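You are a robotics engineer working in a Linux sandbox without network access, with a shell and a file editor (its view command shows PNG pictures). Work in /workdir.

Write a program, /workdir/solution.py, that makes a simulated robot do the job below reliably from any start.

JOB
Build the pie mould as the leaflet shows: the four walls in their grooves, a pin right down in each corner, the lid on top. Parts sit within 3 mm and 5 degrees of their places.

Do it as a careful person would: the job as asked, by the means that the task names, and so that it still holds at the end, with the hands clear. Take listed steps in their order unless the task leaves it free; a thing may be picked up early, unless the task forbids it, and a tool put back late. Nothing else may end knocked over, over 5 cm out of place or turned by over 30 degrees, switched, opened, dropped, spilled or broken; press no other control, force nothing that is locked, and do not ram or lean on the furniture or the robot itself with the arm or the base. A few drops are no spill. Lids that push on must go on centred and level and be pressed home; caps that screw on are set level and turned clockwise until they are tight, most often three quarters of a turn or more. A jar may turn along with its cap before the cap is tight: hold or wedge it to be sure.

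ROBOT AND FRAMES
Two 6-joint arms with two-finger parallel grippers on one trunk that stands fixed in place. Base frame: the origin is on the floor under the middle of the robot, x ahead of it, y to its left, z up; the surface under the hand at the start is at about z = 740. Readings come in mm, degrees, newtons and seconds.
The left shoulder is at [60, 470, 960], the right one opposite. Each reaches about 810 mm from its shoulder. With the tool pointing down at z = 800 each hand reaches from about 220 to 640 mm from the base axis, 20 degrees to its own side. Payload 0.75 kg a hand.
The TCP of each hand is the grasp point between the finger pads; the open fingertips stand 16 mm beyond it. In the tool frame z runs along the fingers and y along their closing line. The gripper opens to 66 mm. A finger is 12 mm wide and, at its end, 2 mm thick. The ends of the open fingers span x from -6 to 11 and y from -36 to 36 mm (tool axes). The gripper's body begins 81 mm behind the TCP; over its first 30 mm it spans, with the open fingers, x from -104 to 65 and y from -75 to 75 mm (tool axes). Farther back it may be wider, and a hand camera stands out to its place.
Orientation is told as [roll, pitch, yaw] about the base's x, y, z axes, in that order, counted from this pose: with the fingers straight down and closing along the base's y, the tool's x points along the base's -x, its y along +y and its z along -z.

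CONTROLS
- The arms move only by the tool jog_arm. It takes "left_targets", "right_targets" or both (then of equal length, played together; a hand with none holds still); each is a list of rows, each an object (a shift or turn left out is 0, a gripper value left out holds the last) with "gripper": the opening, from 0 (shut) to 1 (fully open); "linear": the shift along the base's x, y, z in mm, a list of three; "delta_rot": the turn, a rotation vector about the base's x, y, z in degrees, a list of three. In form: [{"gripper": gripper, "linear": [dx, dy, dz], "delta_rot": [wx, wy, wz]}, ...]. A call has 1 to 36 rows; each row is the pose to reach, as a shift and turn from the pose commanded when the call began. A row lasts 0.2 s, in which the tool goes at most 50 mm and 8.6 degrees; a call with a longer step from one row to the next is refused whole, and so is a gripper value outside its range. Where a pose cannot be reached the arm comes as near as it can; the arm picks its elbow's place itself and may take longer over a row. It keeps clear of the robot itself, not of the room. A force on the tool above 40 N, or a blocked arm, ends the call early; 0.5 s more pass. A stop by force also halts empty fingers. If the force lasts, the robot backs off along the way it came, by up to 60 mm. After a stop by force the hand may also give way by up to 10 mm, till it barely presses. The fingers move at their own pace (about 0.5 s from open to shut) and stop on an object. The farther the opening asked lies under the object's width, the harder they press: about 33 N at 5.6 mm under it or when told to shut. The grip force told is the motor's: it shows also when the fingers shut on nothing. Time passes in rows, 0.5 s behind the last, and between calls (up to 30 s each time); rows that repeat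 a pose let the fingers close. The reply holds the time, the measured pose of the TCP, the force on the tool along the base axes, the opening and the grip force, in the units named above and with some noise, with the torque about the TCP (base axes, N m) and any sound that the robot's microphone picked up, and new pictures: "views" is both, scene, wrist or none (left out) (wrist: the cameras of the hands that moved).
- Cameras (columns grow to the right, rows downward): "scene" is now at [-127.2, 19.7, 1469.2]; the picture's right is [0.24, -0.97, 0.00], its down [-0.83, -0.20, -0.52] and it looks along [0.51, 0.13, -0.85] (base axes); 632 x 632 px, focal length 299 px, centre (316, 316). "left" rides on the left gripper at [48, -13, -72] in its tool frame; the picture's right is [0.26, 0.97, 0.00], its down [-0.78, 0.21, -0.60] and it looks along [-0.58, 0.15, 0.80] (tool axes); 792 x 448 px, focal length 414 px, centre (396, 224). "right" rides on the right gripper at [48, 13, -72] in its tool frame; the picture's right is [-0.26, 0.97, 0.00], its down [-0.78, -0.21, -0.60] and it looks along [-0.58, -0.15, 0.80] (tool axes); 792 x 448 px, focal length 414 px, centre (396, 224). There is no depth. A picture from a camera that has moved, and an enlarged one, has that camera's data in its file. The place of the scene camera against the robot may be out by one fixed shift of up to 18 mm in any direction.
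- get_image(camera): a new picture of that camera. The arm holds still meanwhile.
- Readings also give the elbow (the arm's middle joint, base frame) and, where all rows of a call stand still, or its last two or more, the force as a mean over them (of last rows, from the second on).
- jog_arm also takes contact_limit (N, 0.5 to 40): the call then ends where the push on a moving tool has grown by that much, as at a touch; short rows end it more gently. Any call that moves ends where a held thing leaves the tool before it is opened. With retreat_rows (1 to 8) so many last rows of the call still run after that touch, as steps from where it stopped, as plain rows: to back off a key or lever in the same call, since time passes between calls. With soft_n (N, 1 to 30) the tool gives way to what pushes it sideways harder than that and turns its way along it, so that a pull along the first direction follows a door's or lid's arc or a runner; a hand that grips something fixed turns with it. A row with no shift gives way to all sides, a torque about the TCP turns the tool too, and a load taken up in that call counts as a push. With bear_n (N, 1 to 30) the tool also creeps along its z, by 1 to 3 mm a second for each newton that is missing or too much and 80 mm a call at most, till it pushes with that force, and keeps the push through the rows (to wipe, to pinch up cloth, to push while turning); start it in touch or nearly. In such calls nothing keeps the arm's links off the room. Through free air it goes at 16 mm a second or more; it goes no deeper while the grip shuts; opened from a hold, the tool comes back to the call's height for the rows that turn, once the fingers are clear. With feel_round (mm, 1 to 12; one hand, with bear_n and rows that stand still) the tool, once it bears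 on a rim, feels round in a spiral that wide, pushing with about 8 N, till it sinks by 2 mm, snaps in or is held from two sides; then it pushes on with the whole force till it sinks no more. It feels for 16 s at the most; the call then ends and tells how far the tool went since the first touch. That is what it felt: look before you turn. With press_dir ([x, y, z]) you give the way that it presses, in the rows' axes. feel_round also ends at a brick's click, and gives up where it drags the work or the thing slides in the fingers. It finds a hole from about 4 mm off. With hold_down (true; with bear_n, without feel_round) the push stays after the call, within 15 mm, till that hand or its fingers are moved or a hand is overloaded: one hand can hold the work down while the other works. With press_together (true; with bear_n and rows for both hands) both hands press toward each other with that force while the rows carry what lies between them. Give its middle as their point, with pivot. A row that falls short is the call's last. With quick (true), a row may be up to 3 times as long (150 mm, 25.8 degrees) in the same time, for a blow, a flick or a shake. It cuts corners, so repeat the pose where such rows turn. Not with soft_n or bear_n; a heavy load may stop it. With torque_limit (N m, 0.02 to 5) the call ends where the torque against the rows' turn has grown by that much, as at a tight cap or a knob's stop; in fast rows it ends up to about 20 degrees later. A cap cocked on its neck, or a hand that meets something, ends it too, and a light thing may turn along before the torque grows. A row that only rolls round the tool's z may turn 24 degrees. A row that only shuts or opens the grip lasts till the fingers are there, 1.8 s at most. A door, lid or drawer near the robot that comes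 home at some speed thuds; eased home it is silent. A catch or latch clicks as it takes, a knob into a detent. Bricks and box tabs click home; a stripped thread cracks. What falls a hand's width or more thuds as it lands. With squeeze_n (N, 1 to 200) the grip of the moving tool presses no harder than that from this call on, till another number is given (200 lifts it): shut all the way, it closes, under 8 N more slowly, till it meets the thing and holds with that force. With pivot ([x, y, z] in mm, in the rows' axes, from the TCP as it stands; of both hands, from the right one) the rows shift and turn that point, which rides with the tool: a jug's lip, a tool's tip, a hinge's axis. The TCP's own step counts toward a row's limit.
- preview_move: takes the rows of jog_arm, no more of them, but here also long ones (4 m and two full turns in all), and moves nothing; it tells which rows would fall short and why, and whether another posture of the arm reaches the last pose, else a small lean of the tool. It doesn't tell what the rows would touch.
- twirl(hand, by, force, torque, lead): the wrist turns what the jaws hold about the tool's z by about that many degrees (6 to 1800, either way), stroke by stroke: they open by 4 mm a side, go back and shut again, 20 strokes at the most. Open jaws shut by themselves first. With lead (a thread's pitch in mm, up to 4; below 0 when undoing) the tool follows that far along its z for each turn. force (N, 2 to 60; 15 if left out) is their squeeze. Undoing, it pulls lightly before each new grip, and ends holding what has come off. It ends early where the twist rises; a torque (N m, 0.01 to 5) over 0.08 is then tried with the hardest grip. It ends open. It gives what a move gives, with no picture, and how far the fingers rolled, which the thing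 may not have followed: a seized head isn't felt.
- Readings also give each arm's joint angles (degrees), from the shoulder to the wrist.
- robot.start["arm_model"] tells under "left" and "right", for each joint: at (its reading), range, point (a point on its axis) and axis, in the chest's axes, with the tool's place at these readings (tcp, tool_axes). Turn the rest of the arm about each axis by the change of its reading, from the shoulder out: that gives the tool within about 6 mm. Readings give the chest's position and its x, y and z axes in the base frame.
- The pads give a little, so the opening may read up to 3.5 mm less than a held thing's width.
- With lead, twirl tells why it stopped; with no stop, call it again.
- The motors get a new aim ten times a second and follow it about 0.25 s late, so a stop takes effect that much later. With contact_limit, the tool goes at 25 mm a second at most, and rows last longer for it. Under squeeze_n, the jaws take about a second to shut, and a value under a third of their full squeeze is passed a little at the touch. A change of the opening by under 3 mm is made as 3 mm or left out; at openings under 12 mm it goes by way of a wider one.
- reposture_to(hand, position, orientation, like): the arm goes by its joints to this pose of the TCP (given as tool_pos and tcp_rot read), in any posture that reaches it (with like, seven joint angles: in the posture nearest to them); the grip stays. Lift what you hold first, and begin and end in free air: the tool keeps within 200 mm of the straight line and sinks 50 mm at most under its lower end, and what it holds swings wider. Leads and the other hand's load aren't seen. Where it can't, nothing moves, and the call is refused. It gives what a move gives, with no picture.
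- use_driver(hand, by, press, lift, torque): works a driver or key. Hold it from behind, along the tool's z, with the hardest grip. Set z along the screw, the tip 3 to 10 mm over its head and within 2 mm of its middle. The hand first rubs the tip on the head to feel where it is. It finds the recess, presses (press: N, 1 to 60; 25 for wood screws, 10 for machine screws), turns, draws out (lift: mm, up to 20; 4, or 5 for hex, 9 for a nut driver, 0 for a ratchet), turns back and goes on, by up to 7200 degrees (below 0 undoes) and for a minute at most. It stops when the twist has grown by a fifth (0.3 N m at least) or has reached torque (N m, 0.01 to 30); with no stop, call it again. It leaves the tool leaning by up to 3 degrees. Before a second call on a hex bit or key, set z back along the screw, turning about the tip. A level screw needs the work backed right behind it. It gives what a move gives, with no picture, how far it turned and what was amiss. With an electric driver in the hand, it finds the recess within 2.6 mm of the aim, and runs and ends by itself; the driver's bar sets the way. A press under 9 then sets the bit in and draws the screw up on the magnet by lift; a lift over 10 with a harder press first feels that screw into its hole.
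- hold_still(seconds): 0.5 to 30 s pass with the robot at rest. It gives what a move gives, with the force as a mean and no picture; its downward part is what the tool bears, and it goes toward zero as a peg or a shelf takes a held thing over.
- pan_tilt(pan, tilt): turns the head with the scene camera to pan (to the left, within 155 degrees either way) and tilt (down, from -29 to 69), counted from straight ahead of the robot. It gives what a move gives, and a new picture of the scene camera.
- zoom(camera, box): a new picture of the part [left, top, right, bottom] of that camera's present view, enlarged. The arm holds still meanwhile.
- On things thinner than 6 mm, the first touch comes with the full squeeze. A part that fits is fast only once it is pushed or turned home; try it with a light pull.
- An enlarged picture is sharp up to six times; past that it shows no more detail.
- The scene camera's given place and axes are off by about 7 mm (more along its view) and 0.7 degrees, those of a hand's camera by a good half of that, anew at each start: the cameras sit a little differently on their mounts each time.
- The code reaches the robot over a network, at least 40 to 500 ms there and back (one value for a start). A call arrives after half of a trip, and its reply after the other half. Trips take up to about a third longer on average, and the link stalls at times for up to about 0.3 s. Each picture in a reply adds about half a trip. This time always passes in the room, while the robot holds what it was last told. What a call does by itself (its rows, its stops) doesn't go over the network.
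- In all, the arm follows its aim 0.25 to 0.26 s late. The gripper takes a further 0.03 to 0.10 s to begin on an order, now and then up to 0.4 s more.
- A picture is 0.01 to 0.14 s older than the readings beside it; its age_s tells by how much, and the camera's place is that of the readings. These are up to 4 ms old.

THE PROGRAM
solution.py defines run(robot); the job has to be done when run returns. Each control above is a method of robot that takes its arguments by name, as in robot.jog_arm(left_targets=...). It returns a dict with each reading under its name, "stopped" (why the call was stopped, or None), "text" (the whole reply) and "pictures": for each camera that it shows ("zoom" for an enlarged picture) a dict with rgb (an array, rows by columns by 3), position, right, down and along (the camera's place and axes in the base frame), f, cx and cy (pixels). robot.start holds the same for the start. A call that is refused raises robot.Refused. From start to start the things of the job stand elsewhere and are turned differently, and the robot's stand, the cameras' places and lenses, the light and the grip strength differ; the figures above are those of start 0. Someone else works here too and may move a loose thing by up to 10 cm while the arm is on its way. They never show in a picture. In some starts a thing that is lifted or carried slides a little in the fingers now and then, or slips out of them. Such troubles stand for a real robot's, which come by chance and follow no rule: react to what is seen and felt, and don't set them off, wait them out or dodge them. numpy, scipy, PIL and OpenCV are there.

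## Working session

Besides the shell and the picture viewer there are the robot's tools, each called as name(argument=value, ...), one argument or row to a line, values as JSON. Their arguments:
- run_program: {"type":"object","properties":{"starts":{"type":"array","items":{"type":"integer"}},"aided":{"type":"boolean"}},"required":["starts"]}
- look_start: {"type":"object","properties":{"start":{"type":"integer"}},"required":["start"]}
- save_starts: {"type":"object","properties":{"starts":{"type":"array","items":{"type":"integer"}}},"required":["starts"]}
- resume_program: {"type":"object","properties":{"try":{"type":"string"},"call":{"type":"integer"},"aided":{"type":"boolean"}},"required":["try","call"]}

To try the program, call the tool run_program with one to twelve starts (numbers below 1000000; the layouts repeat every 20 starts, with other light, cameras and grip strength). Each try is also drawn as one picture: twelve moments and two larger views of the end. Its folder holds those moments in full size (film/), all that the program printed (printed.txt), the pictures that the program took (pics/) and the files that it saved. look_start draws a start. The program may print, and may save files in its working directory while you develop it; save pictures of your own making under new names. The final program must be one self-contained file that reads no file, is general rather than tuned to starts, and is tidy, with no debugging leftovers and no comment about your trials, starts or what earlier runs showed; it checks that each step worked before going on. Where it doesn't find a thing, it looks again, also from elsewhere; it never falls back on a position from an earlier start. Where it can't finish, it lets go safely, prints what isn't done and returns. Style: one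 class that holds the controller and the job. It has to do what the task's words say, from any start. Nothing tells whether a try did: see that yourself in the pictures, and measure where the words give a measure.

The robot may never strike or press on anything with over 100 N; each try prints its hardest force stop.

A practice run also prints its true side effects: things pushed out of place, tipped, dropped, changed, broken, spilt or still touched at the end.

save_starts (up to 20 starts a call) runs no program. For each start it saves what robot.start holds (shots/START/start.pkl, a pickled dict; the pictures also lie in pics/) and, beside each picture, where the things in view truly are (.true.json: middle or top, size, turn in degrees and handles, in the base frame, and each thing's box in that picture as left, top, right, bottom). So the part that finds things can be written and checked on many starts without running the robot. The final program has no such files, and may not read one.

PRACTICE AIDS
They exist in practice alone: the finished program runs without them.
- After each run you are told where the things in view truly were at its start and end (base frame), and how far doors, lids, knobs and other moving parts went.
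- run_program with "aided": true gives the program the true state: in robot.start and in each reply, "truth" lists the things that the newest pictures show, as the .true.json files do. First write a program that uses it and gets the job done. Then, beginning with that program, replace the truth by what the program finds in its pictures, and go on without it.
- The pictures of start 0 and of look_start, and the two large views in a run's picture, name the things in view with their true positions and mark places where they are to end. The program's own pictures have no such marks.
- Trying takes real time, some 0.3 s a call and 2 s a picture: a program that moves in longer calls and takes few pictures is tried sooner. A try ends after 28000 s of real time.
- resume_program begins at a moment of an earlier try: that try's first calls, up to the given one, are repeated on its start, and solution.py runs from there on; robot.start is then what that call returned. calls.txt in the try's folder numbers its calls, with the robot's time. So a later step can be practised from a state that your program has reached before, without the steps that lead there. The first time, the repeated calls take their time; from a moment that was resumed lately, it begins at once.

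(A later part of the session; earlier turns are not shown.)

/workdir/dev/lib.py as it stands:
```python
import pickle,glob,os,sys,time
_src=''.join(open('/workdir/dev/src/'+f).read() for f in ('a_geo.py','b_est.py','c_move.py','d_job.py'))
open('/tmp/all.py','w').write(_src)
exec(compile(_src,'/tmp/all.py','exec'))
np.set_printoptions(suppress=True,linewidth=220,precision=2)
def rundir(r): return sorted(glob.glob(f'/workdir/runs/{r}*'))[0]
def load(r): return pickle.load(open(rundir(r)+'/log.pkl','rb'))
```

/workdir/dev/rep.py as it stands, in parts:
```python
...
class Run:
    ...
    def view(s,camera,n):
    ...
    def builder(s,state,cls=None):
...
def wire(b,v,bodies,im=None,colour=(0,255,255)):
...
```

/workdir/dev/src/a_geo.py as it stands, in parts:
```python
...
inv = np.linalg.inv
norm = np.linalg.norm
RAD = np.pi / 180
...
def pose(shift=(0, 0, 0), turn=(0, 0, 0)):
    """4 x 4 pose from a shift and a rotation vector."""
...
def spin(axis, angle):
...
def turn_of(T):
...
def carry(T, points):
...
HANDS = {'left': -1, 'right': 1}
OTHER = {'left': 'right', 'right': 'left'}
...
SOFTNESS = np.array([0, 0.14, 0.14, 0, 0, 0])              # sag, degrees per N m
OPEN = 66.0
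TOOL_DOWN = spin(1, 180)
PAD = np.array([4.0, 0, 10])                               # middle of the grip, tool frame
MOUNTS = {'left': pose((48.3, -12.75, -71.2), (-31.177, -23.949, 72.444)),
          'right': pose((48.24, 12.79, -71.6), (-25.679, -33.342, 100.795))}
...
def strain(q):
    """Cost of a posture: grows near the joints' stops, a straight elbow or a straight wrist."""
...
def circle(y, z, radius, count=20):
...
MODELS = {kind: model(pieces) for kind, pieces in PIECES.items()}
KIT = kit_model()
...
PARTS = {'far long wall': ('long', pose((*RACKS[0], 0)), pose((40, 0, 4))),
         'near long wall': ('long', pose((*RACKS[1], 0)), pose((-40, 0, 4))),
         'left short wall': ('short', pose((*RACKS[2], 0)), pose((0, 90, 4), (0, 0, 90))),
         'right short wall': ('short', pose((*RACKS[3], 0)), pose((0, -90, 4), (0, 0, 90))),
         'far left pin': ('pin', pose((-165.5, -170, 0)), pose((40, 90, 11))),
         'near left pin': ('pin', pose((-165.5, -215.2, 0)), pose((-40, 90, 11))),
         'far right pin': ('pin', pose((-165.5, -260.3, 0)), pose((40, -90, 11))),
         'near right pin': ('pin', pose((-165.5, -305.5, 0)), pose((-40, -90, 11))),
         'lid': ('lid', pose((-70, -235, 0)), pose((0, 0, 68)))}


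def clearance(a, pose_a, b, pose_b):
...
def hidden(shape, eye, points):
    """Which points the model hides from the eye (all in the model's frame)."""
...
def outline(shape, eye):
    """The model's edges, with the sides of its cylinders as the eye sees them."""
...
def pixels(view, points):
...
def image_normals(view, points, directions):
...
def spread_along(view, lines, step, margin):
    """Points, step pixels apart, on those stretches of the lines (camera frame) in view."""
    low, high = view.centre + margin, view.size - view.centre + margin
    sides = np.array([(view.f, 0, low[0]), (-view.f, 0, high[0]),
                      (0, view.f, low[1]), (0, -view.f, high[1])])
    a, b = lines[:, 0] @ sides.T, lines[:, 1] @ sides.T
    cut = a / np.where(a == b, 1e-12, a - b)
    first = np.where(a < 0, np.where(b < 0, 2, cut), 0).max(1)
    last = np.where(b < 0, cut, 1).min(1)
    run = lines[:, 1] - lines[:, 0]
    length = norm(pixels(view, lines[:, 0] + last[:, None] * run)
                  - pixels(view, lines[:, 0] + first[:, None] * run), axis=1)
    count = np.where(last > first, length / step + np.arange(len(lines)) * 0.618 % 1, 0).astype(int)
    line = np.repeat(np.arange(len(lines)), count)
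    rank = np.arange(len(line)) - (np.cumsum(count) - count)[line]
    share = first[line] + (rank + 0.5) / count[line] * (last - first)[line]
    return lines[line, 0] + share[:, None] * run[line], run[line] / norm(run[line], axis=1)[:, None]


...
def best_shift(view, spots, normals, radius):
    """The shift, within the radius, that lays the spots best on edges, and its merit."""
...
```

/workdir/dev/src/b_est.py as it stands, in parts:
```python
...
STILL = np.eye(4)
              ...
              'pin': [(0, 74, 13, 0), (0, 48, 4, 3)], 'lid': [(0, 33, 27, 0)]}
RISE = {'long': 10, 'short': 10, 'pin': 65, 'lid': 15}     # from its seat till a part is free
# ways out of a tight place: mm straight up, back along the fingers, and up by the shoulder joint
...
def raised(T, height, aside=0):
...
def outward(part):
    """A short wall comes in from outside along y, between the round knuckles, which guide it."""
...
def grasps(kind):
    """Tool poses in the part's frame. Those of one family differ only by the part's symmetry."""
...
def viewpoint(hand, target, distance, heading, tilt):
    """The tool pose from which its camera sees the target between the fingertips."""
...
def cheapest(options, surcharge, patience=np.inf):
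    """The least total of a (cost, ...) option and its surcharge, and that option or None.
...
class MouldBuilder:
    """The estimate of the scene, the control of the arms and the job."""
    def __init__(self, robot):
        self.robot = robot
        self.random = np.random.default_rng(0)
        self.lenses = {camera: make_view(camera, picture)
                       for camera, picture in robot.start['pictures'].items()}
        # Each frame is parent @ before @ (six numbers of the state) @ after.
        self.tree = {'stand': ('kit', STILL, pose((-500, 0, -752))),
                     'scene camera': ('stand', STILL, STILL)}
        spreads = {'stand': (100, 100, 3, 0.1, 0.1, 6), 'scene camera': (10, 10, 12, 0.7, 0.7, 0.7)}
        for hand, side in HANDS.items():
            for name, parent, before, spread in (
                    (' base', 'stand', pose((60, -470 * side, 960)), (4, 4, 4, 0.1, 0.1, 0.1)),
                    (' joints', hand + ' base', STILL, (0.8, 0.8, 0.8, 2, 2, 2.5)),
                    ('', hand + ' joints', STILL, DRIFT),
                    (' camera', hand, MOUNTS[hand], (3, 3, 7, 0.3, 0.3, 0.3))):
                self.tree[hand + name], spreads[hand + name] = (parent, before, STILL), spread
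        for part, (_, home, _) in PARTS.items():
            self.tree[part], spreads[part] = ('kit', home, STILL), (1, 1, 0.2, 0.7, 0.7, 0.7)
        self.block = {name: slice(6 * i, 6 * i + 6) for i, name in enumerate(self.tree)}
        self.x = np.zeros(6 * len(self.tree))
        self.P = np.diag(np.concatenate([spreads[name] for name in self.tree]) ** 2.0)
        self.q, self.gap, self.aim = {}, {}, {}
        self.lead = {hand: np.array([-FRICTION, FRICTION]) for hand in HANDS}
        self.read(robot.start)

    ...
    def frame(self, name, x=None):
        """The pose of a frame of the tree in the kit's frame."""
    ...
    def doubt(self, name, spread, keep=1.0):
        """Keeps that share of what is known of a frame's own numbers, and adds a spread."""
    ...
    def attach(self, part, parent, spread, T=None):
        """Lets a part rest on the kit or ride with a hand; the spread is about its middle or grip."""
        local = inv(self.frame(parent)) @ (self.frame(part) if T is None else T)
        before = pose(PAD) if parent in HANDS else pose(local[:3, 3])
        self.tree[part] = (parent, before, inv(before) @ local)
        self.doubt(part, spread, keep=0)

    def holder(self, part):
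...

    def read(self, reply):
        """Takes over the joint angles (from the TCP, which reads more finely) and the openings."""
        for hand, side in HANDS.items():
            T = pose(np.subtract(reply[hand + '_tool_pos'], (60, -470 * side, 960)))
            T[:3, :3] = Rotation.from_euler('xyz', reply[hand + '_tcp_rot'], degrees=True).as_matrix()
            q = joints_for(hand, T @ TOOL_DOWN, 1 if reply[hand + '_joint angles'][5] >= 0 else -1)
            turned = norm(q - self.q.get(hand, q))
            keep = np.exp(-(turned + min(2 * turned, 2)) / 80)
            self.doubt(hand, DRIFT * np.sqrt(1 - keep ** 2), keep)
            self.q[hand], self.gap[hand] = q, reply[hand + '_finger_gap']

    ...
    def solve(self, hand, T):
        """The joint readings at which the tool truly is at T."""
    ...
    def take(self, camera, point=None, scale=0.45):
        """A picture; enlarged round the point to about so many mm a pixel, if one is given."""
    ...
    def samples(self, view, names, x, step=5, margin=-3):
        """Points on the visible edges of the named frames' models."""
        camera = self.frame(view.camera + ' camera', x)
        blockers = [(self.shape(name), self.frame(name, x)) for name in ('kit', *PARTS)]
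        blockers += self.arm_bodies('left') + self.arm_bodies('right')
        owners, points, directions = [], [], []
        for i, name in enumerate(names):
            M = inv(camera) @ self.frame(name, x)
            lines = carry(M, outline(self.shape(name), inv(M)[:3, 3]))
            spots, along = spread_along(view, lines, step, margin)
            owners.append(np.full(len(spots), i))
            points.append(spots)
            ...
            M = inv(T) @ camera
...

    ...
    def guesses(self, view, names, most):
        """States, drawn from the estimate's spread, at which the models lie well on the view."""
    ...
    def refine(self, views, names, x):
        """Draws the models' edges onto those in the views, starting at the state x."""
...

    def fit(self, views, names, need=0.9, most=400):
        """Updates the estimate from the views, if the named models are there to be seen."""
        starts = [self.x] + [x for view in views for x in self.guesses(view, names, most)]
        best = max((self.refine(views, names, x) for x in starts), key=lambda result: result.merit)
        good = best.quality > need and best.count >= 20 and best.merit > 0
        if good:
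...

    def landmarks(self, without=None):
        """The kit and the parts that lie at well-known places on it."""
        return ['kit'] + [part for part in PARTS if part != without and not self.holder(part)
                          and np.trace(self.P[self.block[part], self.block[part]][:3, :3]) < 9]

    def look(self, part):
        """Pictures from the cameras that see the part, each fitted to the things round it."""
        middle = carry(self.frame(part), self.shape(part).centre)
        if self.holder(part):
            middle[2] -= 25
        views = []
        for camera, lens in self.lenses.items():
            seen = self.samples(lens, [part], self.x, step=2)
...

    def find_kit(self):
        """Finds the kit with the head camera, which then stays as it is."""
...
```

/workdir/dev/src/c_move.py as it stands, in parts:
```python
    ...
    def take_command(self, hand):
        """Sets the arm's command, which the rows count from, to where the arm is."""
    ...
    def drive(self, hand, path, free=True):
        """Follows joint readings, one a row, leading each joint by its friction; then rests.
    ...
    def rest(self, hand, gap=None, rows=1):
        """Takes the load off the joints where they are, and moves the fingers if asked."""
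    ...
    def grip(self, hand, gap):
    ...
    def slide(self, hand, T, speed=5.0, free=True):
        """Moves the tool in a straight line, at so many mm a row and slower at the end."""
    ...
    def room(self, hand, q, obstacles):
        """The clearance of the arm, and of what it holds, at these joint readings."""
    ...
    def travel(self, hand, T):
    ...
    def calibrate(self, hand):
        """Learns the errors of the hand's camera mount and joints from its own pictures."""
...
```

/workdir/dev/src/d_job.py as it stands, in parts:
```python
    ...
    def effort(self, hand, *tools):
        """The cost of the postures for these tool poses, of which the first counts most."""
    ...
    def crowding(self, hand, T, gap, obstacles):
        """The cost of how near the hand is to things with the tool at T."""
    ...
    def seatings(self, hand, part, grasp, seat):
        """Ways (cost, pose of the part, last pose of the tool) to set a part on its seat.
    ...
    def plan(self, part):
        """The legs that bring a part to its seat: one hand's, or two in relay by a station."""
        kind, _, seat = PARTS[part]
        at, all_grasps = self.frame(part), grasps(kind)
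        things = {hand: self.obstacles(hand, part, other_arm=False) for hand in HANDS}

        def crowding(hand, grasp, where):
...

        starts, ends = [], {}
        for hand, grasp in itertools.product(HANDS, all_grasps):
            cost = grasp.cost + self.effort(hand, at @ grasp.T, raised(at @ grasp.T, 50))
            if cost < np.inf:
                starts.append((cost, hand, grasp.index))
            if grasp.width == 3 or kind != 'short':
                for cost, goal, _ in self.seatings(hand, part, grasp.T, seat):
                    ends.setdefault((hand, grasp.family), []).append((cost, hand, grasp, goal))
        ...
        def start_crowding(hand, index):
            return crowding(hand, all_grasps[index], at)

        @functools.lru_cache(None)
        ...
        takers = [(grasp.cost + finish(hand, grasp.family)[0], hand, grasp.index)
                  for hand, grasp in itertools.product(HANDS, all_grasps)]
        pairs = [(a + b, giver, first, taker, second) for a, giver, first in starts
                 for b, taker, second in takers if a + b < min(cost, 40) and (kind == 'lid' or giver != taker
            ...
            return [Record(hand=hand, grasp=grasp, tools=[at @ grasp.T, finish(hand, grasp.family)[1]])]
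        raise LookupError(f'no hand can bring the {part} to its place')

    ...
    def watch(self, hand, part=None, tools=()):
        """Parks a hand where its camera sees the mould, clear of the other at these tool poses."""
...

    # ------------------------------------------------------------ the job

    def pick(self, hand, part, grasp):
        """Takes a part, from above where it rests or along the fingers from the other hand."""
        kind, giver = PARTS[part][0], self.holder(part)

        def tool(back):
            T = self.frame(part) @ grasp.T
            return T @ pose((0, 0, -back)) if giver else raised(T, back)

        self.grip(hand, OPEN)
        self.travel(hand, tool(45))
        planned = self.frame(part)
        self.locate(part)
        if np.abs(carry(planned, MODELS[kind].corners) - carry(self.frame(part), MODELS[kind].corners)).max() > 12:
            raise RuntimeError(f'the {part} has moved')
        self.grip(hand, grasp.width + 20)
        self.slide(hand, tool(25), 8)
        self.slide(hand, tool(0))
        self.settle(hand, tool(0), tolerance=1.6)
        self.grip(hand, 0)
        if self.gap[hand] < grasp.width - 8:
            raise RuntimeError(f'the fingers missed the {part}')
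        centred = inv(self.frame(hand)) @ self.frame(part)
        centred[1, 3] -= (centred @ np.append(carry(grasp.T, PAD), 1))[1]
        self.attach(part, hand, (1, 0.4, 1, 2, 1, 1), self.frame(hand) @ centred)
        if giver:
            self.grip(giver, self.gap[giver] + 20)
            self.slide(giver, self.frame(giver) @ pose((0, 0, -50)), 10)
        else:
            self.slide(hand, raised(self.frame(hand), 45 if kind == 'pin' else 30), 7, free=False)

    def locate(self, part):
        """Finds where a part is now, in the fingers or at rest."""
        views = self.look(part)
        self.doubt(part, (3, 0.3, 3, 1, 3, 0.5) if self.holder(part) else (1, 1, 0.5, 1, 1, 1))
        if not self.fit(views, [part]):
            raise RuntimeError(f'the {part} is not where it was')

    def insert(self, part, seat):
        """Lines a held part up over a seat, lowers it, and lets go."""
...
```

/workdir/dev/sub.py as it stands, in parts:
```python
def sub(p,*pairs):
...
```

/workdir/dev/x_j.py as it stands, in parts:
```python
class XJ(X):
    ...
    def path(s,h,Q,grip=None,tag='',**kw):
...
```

View /workdir/runs/012_start3/film.png

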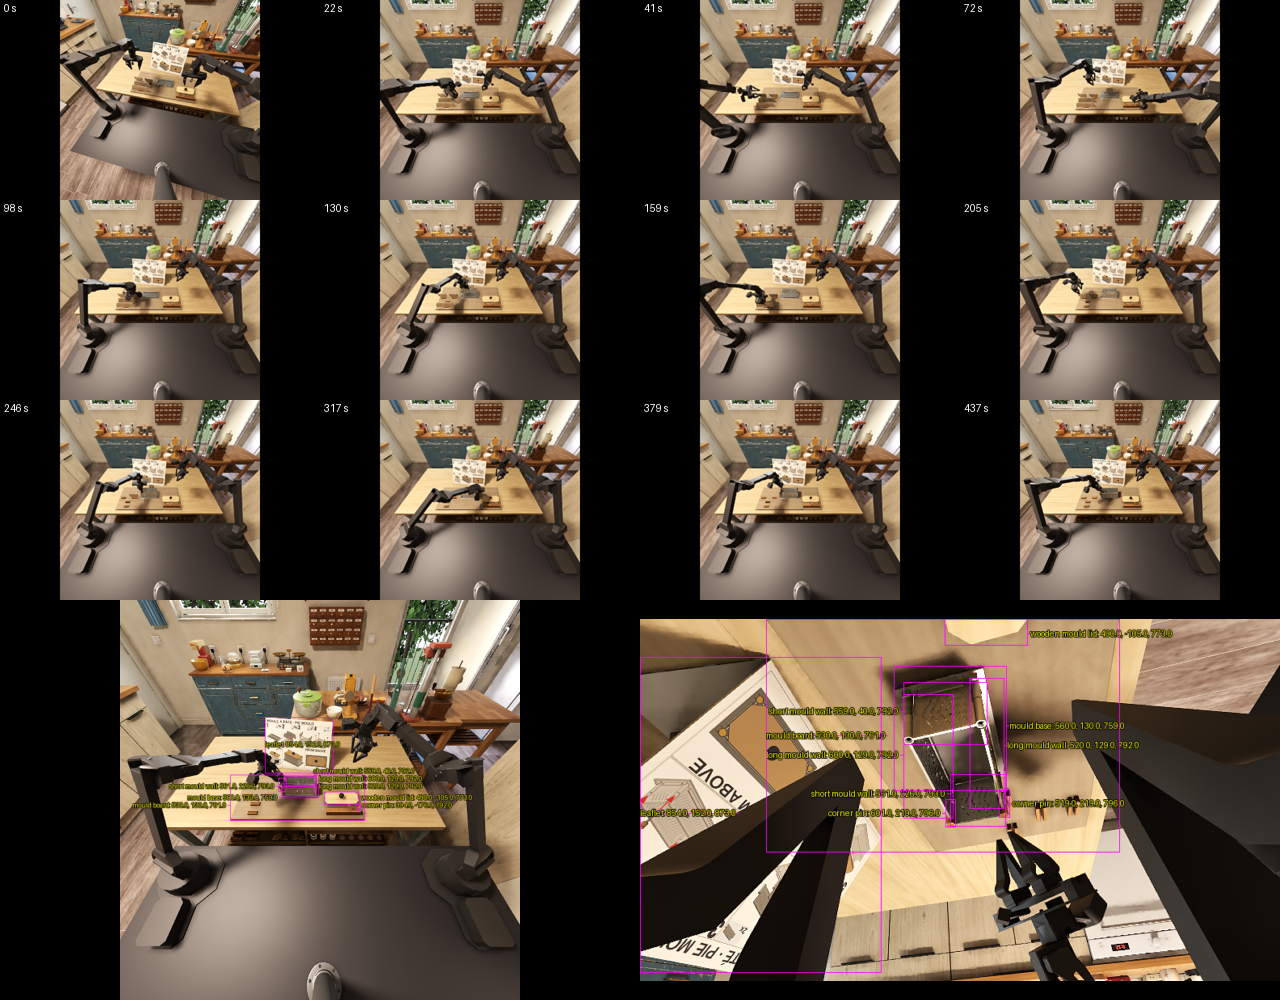

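```bash
cd /workdir; tail -12 runs/012_start6/trace.txt | cut -c1-220; cat runs/012_start6/printed.txt | tail -12 | cut -c1-300; python3 - <<'E'
import pickle
L=pickle.load(open('/workdir/runs/012_start6/log.pkl','rb')) if False else None
E
cd dev; cat > t_slide.py <<'E'
from lib import *
import re
for r in sys.argv[1:]:
  for d in sorted(glob.glob(f'/workdir/runs/{r}*')):
    L=pickle.load(open(d+'/log.pkl','rb')); F=L['fits']; out=[]
    for i,f in enumerate(F[:-1]):
        p=f['names'][0]
        if p in PARTS and len(f['names'])==1:
            s=f['state']; n=F[i+1]['state']
            def fr(s):
                b=MouldBuilder.__new__(MouldBuilder); vars(b).update(s); return b
            a=fr(s)
            if a.holder(p):
                b=fr(n)
                if b.holder(p)!=a.holder(p): continue
                A=inv(a.frame(a.holder(p)))@a.frame(p); B=inv(b.frame(a.holder(p)))@b.frame(p)
                D=B@inv(A); sh=carry(D,PAD)-PAD; t=turn_of(D)
                if norm(sh)>2.5 or norm(t)>3: out.append(f'  fit#{i} {p} shift {sh} turn {t}')
    print(d[-11:],len(F)); print('\n'.join(out))
E
python3 t_slide.py 012
```

```text
[288 682s]   locate lid
[289 682s]    fit#155 ['scene289'] kit 9 OK q 1.82 n 584 m 711 chi 3 others [] 0.0s 
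[290 682s]    fit#156 ['left290'] kit 9 OK q 1.68 n 217 m 233 chi 2 others [232] 0.2s 
[290 682s]    fit#157 ['scene289', 'left290'] lid 1 OK q 1.75 n 514 m 587 chi 6 others [586, 585] 0.5s at [ -70.  -235.4   -0.3] turn [-0.   0.1  0. ] sd [0.1 0.1 0.2]
[290 682s]   grip left 47
[291 685s]    gap 47.0
[292 688s]   drive left rows 7 (True,) at [ -71.1 -235.7   57.5] miss [-1.1 -0.3 -0.2] dq [ 0.05  0.1  -0.23  0.05  0.38  0.09]
[293 691s]   drive left rows 8 (True,) at [ -69.8 -235.8   33.7] miss [ 0.1 -0.4  1. ] dq [-0.02  0.   -0.17  0.14  0.14 -0.17]
[293 691s]   grip left 0
[294 692s]    gap 26.8
[296 696s]   pick raised RuntimeError('the left arm was stopped: stopped in row 7 (left hand): the held thing left the tool; the commanded pose is now the measured one')
[296 696s]  fetch raised RuntimeError('the left arm was stopped: stopped in row 7 (left hand): the held thing left the tool; the commanded pose is now the measured one')
    self.drive(hand, path, free)
    ~~~~~~~~~~^^^^^^^^^^^^^^^^^^
  File "solution.py", line 1300, in drive
    result = super().drive(hand, path, *a, **k)
  File "solution.py", line 807, in drive
    self.send(hand, aims + [aims[-1]] * 2 + [rest])
    ~~~~~~~~~^^^^^^^^^^^^^^^^^^^^^^^^^^^^^^^^^^^^^^
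  File "solution.py", line 789, in send
    raise RuntimeError(f'the {hand} arm was stopped: {reply["stopped"]}')
RuntimeError: the left arm was stopped: stopped in row 7 (left hand): the held thing left the tool; the commanded pose is now the measured one

cpu 92.483030509
/012_start0 163

/012_start1 180

012_start10 102
  fit#77 right short wall shift [-2.74  0.09 -2.44] turn [ 0.45 -0.51 -0.38]
012_start11 154

012_start12 91

012_start16 176
  fit#167 lid shift [-0.26  0.18  5.15] turn [-0.47 -0.35  1.87]
012_start17 185
  fit#72 right short wall shift [3.11 0.07 5.26] turn [-0.99 -4.68  0.14]
/012_start2 24

/012_start3 110
  fit#57 left short wall shift [ 0.31 -0.13  5.6 ] turn [-0.46 -0.14  0.12]
  fit#73 right short wall shift [-1.68  0.08  2.46] turn [-0.1   1.01 -0.22]
/012_start6 158
  fit#64 left short wall shift [0.41 0.03 7.72] turn [-0.32 -0.34 -0.13]
  fit#80 right short wall shift [-0.82  0.09  4.78] turn [-0.06  2.01 -0.01]
/012_start8 162

/012_start9 24
```

```bash
cd /workdir/dev; python3 - <<'E'
from lib import *
L=load('012_start6')
for e in L['log'][-9:-3]:
    r=e['reply']
    print(e['n'],e['name'],r.get('clock'),r.get('right_tool_pos'),r.get('right_finger_gap'),r.get('left_tool_pos'),r.get('left_finger_gap'))
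    if r.get('stopped'): print(r['text'][:1200]); print([np.round(x['linear'],1).tolist() for x in list(e['kw'].values())[0]])
E
ls ../runs/012_start6 | grep -v ov_
```

```text
292 jog_arm 687.8 [464.8, -139.0, 1036.5] 66.1 [436.0, -95.5, 812.8] 47.0
293 jog_arm 690.7 [464.8, -139.0, 1036.6] 66.1 [437.1, -95.7, 789.0] 47.0
294 jog_arm 692.4 [464.8, -139.0, 1036.7] 66.1 [437.1, -95.8, 789.2] 26.8
295 jog_arm 694.7 [464.9, -139.0, 1036.7] 66.1 [436.2, -94.4, 813.9] 0.0
clock: 694.7
left_tool_pos: [436.2, -94.4, 813.9]
left_tcp_rot: [-0.2, 32.9, 103.5]
left_ft_force: [-7.3, 8.6, 0.6]
left_wrist_torque: [-0.04, -0.1, 0.01]
left_finger_gap: 0.0
left_grasp_force: 20.7
left_joint angles: [52.6, 59.3, 0.0, 46.3, 17.9, 45.1, 146.7]
left_elbow: [235.1, 240.8, 1062.0]
right_tool_pos: [464.9, -139.0, 1036.7]
right_tcp_rot: [-1.0, -20.3, 92.4]
right_ft_force: [-0.2, -0.3, -0.5]
right_wrist_torque: [0.0, -0.02, 0.01]
right_finger_gap: 66.1
right_grasp_force: 0.0
right_joint angles: [32.9, 25.3, 0.0, 61.2, 17.0, 82.4, -60.0]
right_elbow: [213.1, -370.9, 1206.0]
left joints allow a turn about the tool's z of: [320.0, -20.0]
chest position: [-0.0, 0.0, 959.9]
chest axes: [[1.0, 0.0, 0.0], [0.0, 1.0, 0.0], [0.0, 0.0, 1.0]]
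head pan, tilt: [0.0, 50.1]
stopped in row 7 (left hand): the held thing left the tool; the commanded pose is now the measured one
[[-0.5, -0.5, 14.4], [0.8, -2.1, 25.5], [0.8, -1.8, 31.0], [1.0, -1.5, 34.8], [1.0, -1.3, 37.5], [1.1, -1.1, 39.4], [1.1, -1.0, 40.7], [1.2, -1.0, 41.5], [1.2, -1.0, 41.5], [1.2, -1.0, 41.5], [-0.4, 0.7, 30.2]]
296 reposture_to 695.6 [464.9, -139.0, 1036.8] 66.1 [436.2, -94.4, 813.9] 0.0
297 get_image None None None None None
calls.txt
film
film.png
log.pkl
pics
printed.txt
solution.py
trace.txt
```

```bash
cd /workdir; tail -14 runs/012_start2/trace.txt | cut -c1-220; tail -14 runs/012_start2/printed.txt | cut -c1-200;  tail -12 runs/012_start12/trace.txt | cut -c1-220; ls runs/012_start2/pics | tail -8; cat dev/vis0.py | head -40 | grep -n "def sheet" -A14
```

```text
[34 118s]   drive left rows 8 (True,) at [-104.6  286.6   60. ] miss [ 0.4  1.4 -0.4] dq [-0.18  0.09 -0.11 -0.17  0.05  0.21]
[34 118s]   grip left 0
[35 120s]    gap 2.4
[36 123s]   drive left rows 8 (False,) at [-105.1  287.6   88.4] miss [-0.7  0.8 -1.6] dq [-0.    0.13 -0.05 -0.45 -0.05 -0.3 ]
[36 123s] insert far long wall
[36 123s]  watch right far long wall
[36 123s]   grip right 66.0
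[36 123s]    gap 66.0
[37 130s]  drive left rows 23 () at [38.8 52.9 95.8] miss [-1.2  0.8  2.6] dq [ 0.07 -0.44  0.05 -0.78  0.45  0.18]
[37 130s]  locate far long wall
[38 130s]   fit#22 ['scene38'] kit 9 OK q 1.67 n 1494 m 1602 chi 1 others [] 0.1s 
[39 130s]   fit#23 ['right39'] kit 9 OK q 1.72 n 1545 m 1720 chi 4 others [] 0.1s 
[40 130s]   locate raised error("OpenCV(4.12.0) /io/opencv/modules/imgproc/src/imgwarp.cpp:1713: error: (-215:Assertion failed) dst.cols < SHRT_MAX && dst.rows < SHRT_MAX && src.cols < SHRT_MAX && src.rows < SHRT_MAX in 
[40 130s]  insert raised error("OpenCV(4.12.0) /io/opencv/modules/imgproc/src/imgwarp.cpp:1713: error: (-215:Assertion failed) dst.cols < SHRT_MAX && dst.rows < SHRT_MAX && src.cols < SHRT_MAX && src.rows < SHRT_MAX in f
                     ~~~^^^
        edge_peaks(s.view, s.spots, s.normals) for s in samples)))
        ^^^^^^^^^^^^^^^^^^^^^^^^^^^^^^^^^^^^^^^^^^^^^^^^^^^^^^^^^
  File "solution.py", line 701, in <genexpr>
    edge_peaks(s.view, s.spots, s.normals) for s in samples)))
    ~~~~~~~~~~^^^^^^^^^^^^^^^^^^^^^^^^^^^^
  File "solution.py", line 378, in edge_peaks
    gx = gx + cv2.remap(view.gx, at, None, cv2.INTER_LINEAR) / 3
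              ~~~~~~~~~^^^^^^^^^^^^^^^^^^^^^^^^^^^^^^^^^^^^^
cv2.error: OpenCV(4.12.0) /io/opencv/modules/imgproc/src/imgwarp.cpp:1713: error: (-215:Assertion failed) dst.cols < SHRT_MAX && dst.rows < SHRT_MAX && src.cols < SHRT_MAX && src.rows < SHRT_MAX in fu


cpu 48.264318412
[161 446s]   grip right 66.0
[162 448s]    gap 65.4
[162 448s]  pick left far left pin
[162 448s]   grip left 66.0
[162 448s]    gap 65.7
[163 453s]   drive left rows 17 () at [-167.1 -170.5  120.4] miss [ 0.  -0.6  1.3] dq [ 0.01  0.23 -0.76 -0.25  0.63  0.27]
[163 453s]   locate far left pin
[164 453s]    fit#89 ['scene164'] kit 9 OK q 1.62 n 854 m 869 chi 4 others [] 0.1s 
[164 453s]    fit#90 ['scene164'] far left pin 1 BAD q 0.78 n 9 m 1 chi 0 others [] 0.0s at [-165.3 -170.2    0. ] turn [-0.9 -0.1] sd [1.2 1.2 0.5]
[164 453s]    locate raised RuntimeError('the far left pin is not where it was')
[164 453s]   pick raised RuntimeError('the far left pin is not where it was')
[164 453s]  fetch raised RuntimeError('the far left pin is not where it was')
057_scene.json
057_scene.png
058_left.json
058_left.png
059_right.json
059_right.png
060_zoom.json
060_zoom.png
```

```bash
cd /workdir/dev; cat > t_dbg.py <<'E'
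from rep import *
R=Run('012_start2'); b=R.builder(R.L['end'])
print([ (e['n'],e['name'],e['kw'] if e['name']!='jog_arm' else '') for e in R.L['log'][-9:]])
v=R.view('left',40)
print(v.f,v.size,v.centre,b.frame('left camera'))
s=b.samples(v,b.landmarks('far long wall'),b.x); print(len(s.spots), s.points[:,2].min())
G=b.guesses(v,b.landmarks('far long wall'),400)
for x in G: print(np.abs(x-b.x).max(), len(b.samples(v,b.landmarks('far long wall'),x).spots))
im=wire(b,v,[(KIT,STILL),(MODELS['long'],b.frame('far long wall'))])
Image.fromarray(im).save('/tmp/m.png')
E
OMP_NUM_THREADS=1 python3 t_dbg.py
```

```text
[(36, 'jog_arm', ''), (37, 'jog_arm', ''), (38, 'zoom', {'camera': 'scene', 'box': [249, 230, 355, 335]}), (39, 'zoom', {'camera': 'right', 'box': [174, 80, 554, 295]}), (40, 'get_image', {'camera': 'left'}), (41, 'get_image', {'camera': 'scene'}), (42, 'get_image', {'camera': 'left'}), (43, 'get_image', {'camera': 'right'}), (44, 'zoom', {'camera': 'scene', 'box': [177, 186, 428, 437]})]
414.0 [792 448] [396. 224.] [[  0.97   0.21   0.15  26.46]
 [  0.16  -0.06  -0.99 145.58]
 [ -0.2    0.98  -0.09 113.13]
 [  0.     0.     0.     1.  ]]
33587 -194.63557909025943
51.98598899803362 842
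31.604031585828437 15035
7.951201770187731 41698
11.553562532132595 27358
32.15361990453011 15438
```

```bash
cd /workdir/dev; cp -r src src_012; cat > /tmp/e1.py <<'E'
import sys; sys.path.insert(0,'/workdir/dev')
from sub import sub
sub('src/a_geo.py',
("    last = np.where(b < 0, cut, 1).min(1)\n","    last = np.where(b < 0, cut, 1).min(1, initial=1)\n"),
("""         'near left pin': ('pin', pose((-165.5, -215.2, 0)), pose((-40, 90, 11))),
         'far right pin': ('pin', pose((-165.5, -260.3, 0)), pose((40, -90, 11))),
         'near right pin': ('pin', pose((-165.5, -305.5, 0)), pose((-40, -90, 11))),
""","""         'near right pin': ('pin', pose((-165.5, -305.5, 0)), pose((-40, -90, 11))),
         'near left pin': ('pin', pose((-165.5, -215.2, 0)), pose((-40, 90, 11))),
         'far right pin': ('pin', pose((-165.5, -260.3, 0)), pose((40, -90, 11))),
"""))
sub('src/b_est.py',
("""RISE = {""","""TURNS = {'long': (0, 180), 'short': (0, 180), 'pin': range(0, 360, 15), 'lid': (0, 180)}
# how a part may have stirred since it was last seen: at rest (own axes), in the fingers (tool axes)
STIR = {'long': (1, 1, 1, 0.5, 3, 0.5), 'short': (1, 1, 1, 1, 4, 1), 'pin': (1, 1, 3, 1, 1, 0),
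        'lid': (2, 2, 1, 1, 1, 1.5), 'held': (3.5, 0.3, 3.5, 1, 3, 0.5)}
# ways to lie on a flat top
LYING = {'long': [STILL, pose((-36, 0, 5.5), (0, 90, 0))], 'lid': [STILL],
         'short': [STILL, pose((-36, 0, 5.5), (0, 90, 0))], 'pin': [pose((-40, 0, 0.3), (0, 84.6, 0))]}
RISE = {"""),
("""        self.q, self.gap, self.aim = {}, {}, {}
""","""        self.q, self.gap, self.aim = {}, {}, {}
        self.lost, self.setbacks = set(), 0
"""),
("""        before = pose(PAD) if parent in HANDS else pose(local[:3, 3])
""","""        before = pose(PAD) if parent in HANDS else local
"""),
("the spread is about its middle or grip","the spread is about its foot or the grip"),
("""    def read(self, reply):""","""    def known(self, without=None):
        return [part for part in PARTS if part != without and part not in self.lost]

    def middle(self, part):
        return carry(self.frame(part), self.shape(part).centre)

    def read(self, reply):"""),
("""        blockers = [(self.shape(name), self.frame(name, x)) for name in ('kit', *PARTS)]
""","""        blockers = [(self.shape(name), self.frame(name, x))
                    for name in dict.fromkeys(['kit', *self.known(), *names])]
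"""),
("""    def fit(self, views, names, need=0.9, most=400):
        \"\"\"Updates the estimate from the views, if the named models are there to be seen.\"\"\"
        starts = [self.x] + [x for view in views for x in self.guesses(view, names, most)]
        best = max((self.refine(views, names, x) for x in starts), key=lambda result: result.merit)
""","""    def best_fit(self, views, names, most):
        starts = [self.x] + [x for view in views for x in self.guesses(view, names, most)]
        return max((self.refine(views, names, x) for x in starts), key=lambda result: result.merit)

    def fit(self, views, names, need=0.9, most=400):
        \"\"\"Updates the estimate from the views, if the named models are there to be seen.\"\"\"
        best = self.best_fit(views, names, most)
"""),
("""[part for part in PARTS if part != without and not self.holder(part)
""","""[part for part in self.known(without) if not self.holder(part)
"""),
("""        middle = carry(self.frame(part), self.shape(part).centre)
        if self.holder(part):
            middle[2] -= 25
        views = []
""","""        middle, views = self.middle(part) - (0, 0, 25 if self.holder(part) else 0), []
"""),
("""    def find_kit(self):""","""    def locate(self, part, views=None):
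        \"\"\"Finds where a part is now, in the fingers or at rest; False if it does not show there.\"\"\"
        views = views or self.look(part)
        stir, P = np.array(STIR['held' if self.holder(part) else PARTS[part][0]]), self.P.copy()
        for widen in (1, 3):
            self.doubt(part, widen * stir)
            if self.fit(views, [part], need=1.1):
                return True
        self.P = P
        return False

    def sightings(self, view, part, around):
        \"\"\"The poses on the board at which a part best explains edges that nothing else does.\"\"\"
        kind, shape = PARTS[part][0], self.shape(part)
        unexplained = np.ones(view.gx.shape, np.float32)
        for spot in self.samples(view, self.landmarks(), self.x, step=2).spots:
            cv2.circle(unexplained, spot.astype(int).tolist(), 2, 0, -1)
        view = Record(**{**vars(view), 'maps': None, 'gx': view.gx * unexplained,
                         'gy': view.gy * unexplained})
        camera, found = self.frame(view.camera + ' camera'), []
        for dx, dy, lying, turn in itertools.product(
                range(-140, 141, 70), range(-140, 141, 70), LYING[kind], range(0, 360, 8)):
            if lying is STILL and turn >= 180:
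                continue
            T = pose((around[0] + dx, around[1] + dy, 0), (0, 0, turn)) @ lying
            M = inv(camera) @ T
            eye, middle = inv(M)[:3, 3], carry(M, shape.centre)
            points, along = spread_along(view, carry(M, outline(shape, eye)), 6, 40)
            seen = ~hidden(shape, eye, carry(inv(M), points))
            if seen.sum() > 15:
                merit, shift = best_shift(view, pixels(view, points[seen]),
                                          image_normals(view, points[seen], along[seen]),
                                          min(100, 50 * view.f / middle[2]))
                ray = camera[:3, :3] @ np.append(pixels(view, middle) + shift - view.centre, view.f)
                rise = carry(T, shape.centre) - camera[:3, 3]
                found.append((merit / np.sqrt(seen.sum()), pose(ray * rise[2] / ray[2] - rise) @ T))
        best = []
        for _, T in sorted(found, key=lambda sighting: -sighting[0]):
            if len(best) < 6 and all(norm(carry(T - other, shape.corners), axis=1).mean() > 12
                                     for other in best):
                best.append(T)
        return best

    def scan(self, views, part):
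        \"\"\"Tries a lost part at its places in the kit and all round where it was last.\"\"\"
        kind, home, seat = PARTS[part]
        last, trials = self.frame(part), []
        spread = np.array(STIR[kind]) * 2 + 1
        for T in [home, seat] + [T for view in views for T in self.sightings(view, part, self.middle(part))]:
            self.attach(part, 'kit', spread, T)
            trials.append((self.best_fit(views, [part], 150), T))
        best, T = max(trials, key=lambda trial: trial[0].merit)
        self.attach(part, 'kit', spread, T)
        if best.merit > 25 and self.fit(views, [part], need=1.2):
            self.lost.discard(part)
        else:
            self.attach(part, 'kit', spread, last)

    def find_kit(self):"""))
sub('src/c_move.py',
("""for part in PARTS
                   if part != without and self.holder(part) != hand]""","""for part in self.known(without)
                   if self.holder(part) != hand]"""),
("""        self.drive(hand, path, free)

    def settle""","""        self.drive(hand, path, free)
        if norm(carry(self.frame(hand) - T, PAD)) > 8:
            raise RuntimeError(f'something is in the way of the {hand} hand')

    def settle"""))
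s=open('/workdir/dev/src/d_job.py').read()
head=s[:s.index("    # ------------------------------------------------------------ the job")]
job='''    # ------------------------------------------------------------ the job

    def pick(self, hand, part, grasp):
        """Takes a part, from above where it rests or along the fingers from the other hand."""
        kind, giver, planned = PARTS[part][0], self.holder(part), self.frame(part)

        def tool(back):
            T = self.frame(part) @ grasp.T
            return T @ pose((0, 0, -back)) if giver else raised(T, back)

        self.grip(hand, OPEN)
        self.travel(hand, tool(45))
        if not self.locate(part):
            self.travel(hand, tool(30) @ pose((0, 0, -70)))
            self.require(part)
            self.travel(hand, tool(45))
        if np.abs(carry(planned - self.frame(part), MODELS[kind].corners)).max() > 14:
            raise RuntimeError(f'the {part} has moved')
        self.grip(hand, min(OPEN, grasp.width + 20))
        self.slide(hand, tool(25), 8)
        self.slide(hand, tool(0))
        self.settle(hand, tool(0), tolerance=1.6)
        self.grip(hand, 0)
        if self.gap[hand] < max(EMPTY, grasp.width - 8):
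            self.grip(hand, min(OPEN, grasp.width + 20))
            raise RuntimeError(f'the fingers missed the {part}')
        centred = inv(self.frame(hand)) @ self.frame(part)
        centred[1, 3] -= (centred @ np.append(carry(grasp.T, PAD), 1))[1]
        self.attach(part, hand, (1, 0.4, 1, 2, 1, 1), self.frame(hand) @ centred)
        if giver:
            self.grip(giver, min(OPEN, self.gap[giver] + 20))
            self.slide(giver, self.frame(giver) @ pose((0, 0, -50)), 10)
        else:
            self.slide(hand, raised(self.frame(hand), 30), 7, free=False)
            self.back_off(hand)

    def require(self, part):
        """Makes sure of where a part is; one at rest that does not show counts as lost."""
        if not self.locate(part):
            if not self.holder(part):
                self.lost.add(part)
            raise RuntimeError(f'the {part} is not where it was')

    def mouth(self, part):
        """How far the hole for a pin lies off its place, as the short wall stands now."""
        wall, seat = part.split()[1] + ' short wall', PARTS[part][2]
        self.locate(wall)
        holes = carry(self.frame(wall), [(0, -40, 72), (0, 40, 72)]) - seat[:3, 3]
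        return min(holes * (1, 1, 0), key=norm)

    def insert(self, part, seat):
        """Lines a held part up over a seat, lowers it, and lets go."""
        hand, kind = self.holder(part), PARTS[part][0]
        things, rise = self.obstacles(hand, part, other_arm=False), RISE[kind]
        grasp = inv(self.frame(part)) @ self.frame(hand)
        _, choice = cheapest(
            [way for turn in TURNS[kind] for way in self.seatings(hand, part, grasp, seat @ spin(2, turn))],
            lambda goal, _: self.crowding(hand, raised(goal, 3) @ grasp, self.gap[hand] + 12, things))
        if not choice:
            raise RuntimeError(f'the {part} cannot be set in with this grip')
        goal, last = choice
        out = np.array([0, outward(part), 0])

        def tool(height, shift=np.zeros(3)):
            return pose(shift) @ raised(goal, height) @ inv(self.frame(part)) @ self.frame(hand)

        def hover(height, shift):
            self.slide(hand, tool(height, shift))
            self.settle(hand, tool(height, shift), (inv(self.frame(hand)) @ self.frame(part))[:3, 3])

        self.watch(OTHER[hand], part, [tool(0)])
        mouth = self.mouth(part) if kind == 'pin' else np.zeros(3)
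        self.travel(hand, tool(rise + 22, mouth + 18 * out))
        self.require(part)
        if out.any():
            hover(rise + 10, 10 * out)
        for _ in range(4):
            hover(rise + 8, mouth)
            self.require(part)
            if norm((self.frame(part) - pose(mouth) @ goal)[:2, 3]) < 1.4:
                break
        self.slide(hand, tool(rise - 6, mouth), 2, free=False)
        for height in (rise - 12, 19) if kind == 'pin' else ():
            self.slide(hand, tool(height), 3, free=False)
        self.slide(hand, tool(-2), 3, free=False)
        self.rest(hand)
        down = tool(0)
        self.attach(part, 'kit', (1, 1, 1, 1, 1, 1))
        self.grip(hand, self.gap[hand] + 12)
        if norm(turn_of(inv(goal) @ seat)[:2]) > 1:
            self.slide(hand, last, 1.5, free=False)
            self.attach(part, 'kit', (1, 1, 2, 1, 1, 1), seat)
        for nudge in (6.5, 2.5) if out.any() else ():      # the outer finger stands it upright
            self.slide(hand, pose(-nudge * out) @ down, 1.5)
        self.slide(hand, raised(self.frame(hand), 35), 6)

    def fetch(self, part):
        """Gets a part into the hand that can set it in."""
        first, *second = self.plan(part)
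        if not self.holder(part):
            self.watch(OTHER[first.hand], None if second else part, first.tools)
            self.pick(first.hand, part, first.grasp)
        if second and part != 'lid':
            self.travel(first.hand, first.station @ inv(self.frame(part)) @ self.frame(first.hand))
            self.require(part)
            self.pick(second[0].hand, part, second[0].grasp)
        elif second:
            self.insert(part, first.station)
            self.require(part)
            self.fetch(part)

    def seated(self, part):
        """Whether the part was in its place when it was last seen."""
        kind, _, seat = PARTS[part]
        off = inv(seat) @ self.frame(part)
        mark = (0, 0, 70) if kind == 'pin' else MODELS[kind].centre
        miss = carry(off, mark) - mark
        skew = 0 if kind == 'pin' else off[0, 1]
        return (part not in self.lost and not self.holder(part) and abs(miss[2]) < 2
                and norm(miss[:2]) < (2.3 if kind == 'lid' else 3.2)
                and off[2, 2] > np.cos(4.5 * RAD) and abs(skew) < np.sin(3 * RAD))

    def back_off(self, hand):
        """Draws a hand straight up, or else back, till it and what it holds are free of things."""
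        for _ in range(5):
            obstacles, here = self.obstacles(hand), self.frame(hand)
            if self.room(hand, self.q[hand], obstacles) > 4:
                return
            near_other = self.room(hand, self.q[hand], self.obstacles(hand)[-4:]) < 15
            self.slide(hand, here @ pose((0, 0, -25)) if near_other else raised(here, 25), 7, free=False)

    def recover(self):
        """After a setback: notes what has left the fingers, and frees both hands."""
        for hand in HANDS:
            self.rest(hand)
        for part in PARTS:
            hand = self.holder(part)
            if hand and self.gap[hand] < EMPTY:
                self.attach(part, 'kit', STIR[PARTS[part][0]])
                self.lost.add(part)
                self.slide(hand, raised(self.frame(hand), 40), 7)
        for hand in HANDS:
            self.back_off(hand)

    def search(self, part):
        """Looks for a lost part with the head and each hand, from one side after another."""
        target = self.middle(part) * (1, 1, 0)
        hands = sorted(HANDS, key=lambda hand: norm(self.frame(hand + ' base')[:3, 3] - target))
        for hand, distance in itertools.product(hands, (300, 400)):
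            self.watch(OTHER[hand])
            obstacles = self.obstacles(hand)
            places = [viewpoint(hand, target, distance, heading, tilt)
                      for heading in range(0, 360, 20) for tilt in (-50, -35, -20, 0, 15)]
            _, choice = cheapest(
                [(strain(self.solve(hand, T)) + 4 * (T @ MOUNTS[hand])[2, 2] + self.random.random(), T)
                 for T in places],
                lambda T: 0 if self.room(hand, self.solve(hand, T), obstacles) > 50 else np.inf)
            if choice:
                self.travel(hand, choice[0])
                self.grip(hand, OPEN)
            views = [self.take('scene', target, 0.7), self.take(hand)]
            for view in views:
                self.fit([view], self.landmarks())
            self.scan(views, part)
            if part not in self.lost:
                return
        raise RuntimeError(f'the {part} is not to be found')

    def assemble(self, part):
        """Works at a part till it is seen to be in its place."""
        self.setbacks = 0
        while not self.seated(part):
            try:
                if self.setbacks:
                    self.recover()
                if part in self.lost:
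                    self.search(part)
                    continue
                self.fetch(part)
                self.insert(part, PARTS[part][2])
                self.require(part)
                if not self.seated(part):
                    raise RuntimeError(f'the {part} does not sit right')
            except RuntimeError as setback:
                self.setbacks += 1
                if self.setbacks > 6:
                    raise
                print(f'Trying again: {setback}.')

    def build(self):
        self.find_kit()
        for hand in HANDS:
            self.take_command(hand)
        for hand in HANDS:
            self.watch(OTHER[hand])
            self.calibrate(hand)
        for part in PARTS:
            self.assemble(part)
'''
open('/workdir/dev/src/d_job.py','w').write(head+job)
sub('src/d_job.py',
("""        at, all_grasps = self.frame(part), grasps(kind)
""","""        at, all_grasps, holder = self.frame(part), list(grasps(kind)), self.holder(part)
        for turn in TURNS[kind] if holder else ():
            T = spin(2, turn) @ inv(at) @ self.frame(holder)
            all_grasps.append(Record(T=T, width=round(self.gap[holder]), cost=0, family=holder,
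                                     index=len(all_grasps), back=carry(T, (0, 0, -90))))
"""),
("""        starts, ends = [], {}
        for hand, grasp in itertools.product(HANDS, all_grasps):
            cost = grasp.cost + self.effort(hand, at @ grasp.T, raised(at @ grasp.T, 50))
            if cost < np.inf:
                starts.append((cost, hand, grasp.index))
            if grasp.width == 3 or kind != 'short':
""","""        starts, ends = [(0, holder, len(grasps(kind)))] if holder else [], {}
        for hand, grasp in itertools.product(HANDS, all_grasps):
            cost = grasp.cost + self.effort(hand, at @ grasp.T, raised(at @ grasp.T, 50))
            if cost < np.inf and not holder:
                starts.append((cost + min(self.setbacks, 3) * self.random.random(), hand, grasp.index))
            if grasp.width <= 3 or kind in ('pin', 'lid'):
"""),
("""            return crowding(hand, all_grasps[index], at)
""","""            return 0 if holder else crowding(hand, all_grasps[index], at)
"""),
("""for hand, grasp in itertools.product(HANDS, all_grasps)]
        pairs""","""for hand, grasp in itertools.product(HANDS, grasps(kind))]
        pairs"""),
("raise LookupError(f'no hand can","raise RuntimeError(f'no hand can"))
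sub('src/a_geo.py',("OPEN = 66.0\n","OPEN, EMPTY = 66.0, 0.8                                    # openings of the fingers\n"))
E
python3 /tmp/e1.py; sed -i "s/^SNAP=.*/SNAP=('assemble','insert','pick','search','calibrate','finish')/; s/^TRACE=.*/TRACE=('find_kit','calibrate','plan','watch','pick','insert','fetch','grip','locate','assemble','search','scan','recover','mouth','finish','let_go')/" mk.py; python3 mk.py; python3 -m pyflakes ../solution.py 2>&1 | head; cat t_plan.py
```

```text
python3.13: No module named pyflakes
import pickle,time,sys,json,traceback
exec(compile(''.join(open('/workdir/dev/src/'+f).read() for f in ('a_geo.py','b_est.py','c_move.py','d_job.py')),'/tmp/all.py','exec'))
open('/tmp/all.py','w').write(''.join(open('/workdir/dev/src/'+f).read() for f in ('a_geo.py','b_est.py','c_move.py','d_job.py')))
np.set_printoptions(suppress=True,linewidth=200,precision=1)
BASE={0:(410,130),1:(460,-20),2:(560,30),3:(560,130),4:(460,30),6:(510,130),7:(460,130),8:(410,80),9:(610,30),10:(510,-70),11:(510,30),12:(560,-20),16:(510,-20),17:(610,130)}
def desc(G):
    z=G[:3,2]; return f"s{carry(G,PAD)[1]:.0f},z{carry(G,PAD)[2]:.0f} t{np.degrees(np.arccos(-z[2])):.0f}{'^' if G[2,0]>0.01 else 'v'}{'+' if z[1]>0 else '-'}"
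class Fake(MouldBuilder):
    rows=0
    def find_kit(s): s.tree['stand']=('kit',STILL,pose((-s.base[0],-s.base[1],-752))); s.doubt('stand',[5,5,3,.1,.1,.5],0)
    def take_command(s,h): pass
    def take(s,*a): pass
    def fit(s,*a,**k): return True
    def look(s,p): return []
    def calibrate(s,h):
        if s.cal: super().calibrate(h)
    def send(s,h,aims,gap=None):
        if gap is not None: s.gap[h]=gap if gap else s.w
    def drive(s,h,path,free=True): s.q[h]=np.array(path[-1]); s.rows+=len(path)
    def plan(s,part):
        t=time.time(); L=super().plan(part)
        s.out.append(part+': '+' > '.join(f"{l.hand[0].upper()} {desc(l.grasp.T)} e{min(s.solve(l.hand,T)[2] for T in l.tools):.0f}"+(f" lean{np.degrees(np.arcsin(abs(l.tools[1][2,1]))):.0f}" if abs(l.tools[1][2,1])>.02 else '') for l in L)+(f' ({time.time()-t:.0f}s)' if time.time()-t>5 else '')); return L
    def pick(s,h,p,g): s.w=g.width; super().pick(h,p,g)
    def insert(s,part,seat):
        super().insert(part,seat); s.attach(part,'kit',[1]*6,seat)
if __name__=='__main__':
  for st in map(int,sys.argv[1:]) if len(sys.argv)>1 else BASE:
    d=pickle.load(open(f'/workdir/shots/{st}/start.pkl','rb')); b=Fake(Record(start=d)); b.base=BASE[st]; b.out=[]; b.cal=False; t=time.time()
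    try: b.build()
    except Exception as e: b.out.append('FAIL '+repr(e)+' '+' '.join(f'{f.name}:{f.lineno}' for f in traceback.extract_tb(e.__traceback__)[1:] if 'all' in f.filename))
    print(st,BASE[st],f'rows {b.rows} time {time.time()-t:.0f}','\n   '+' | '.join(b.out),flush=True)
```

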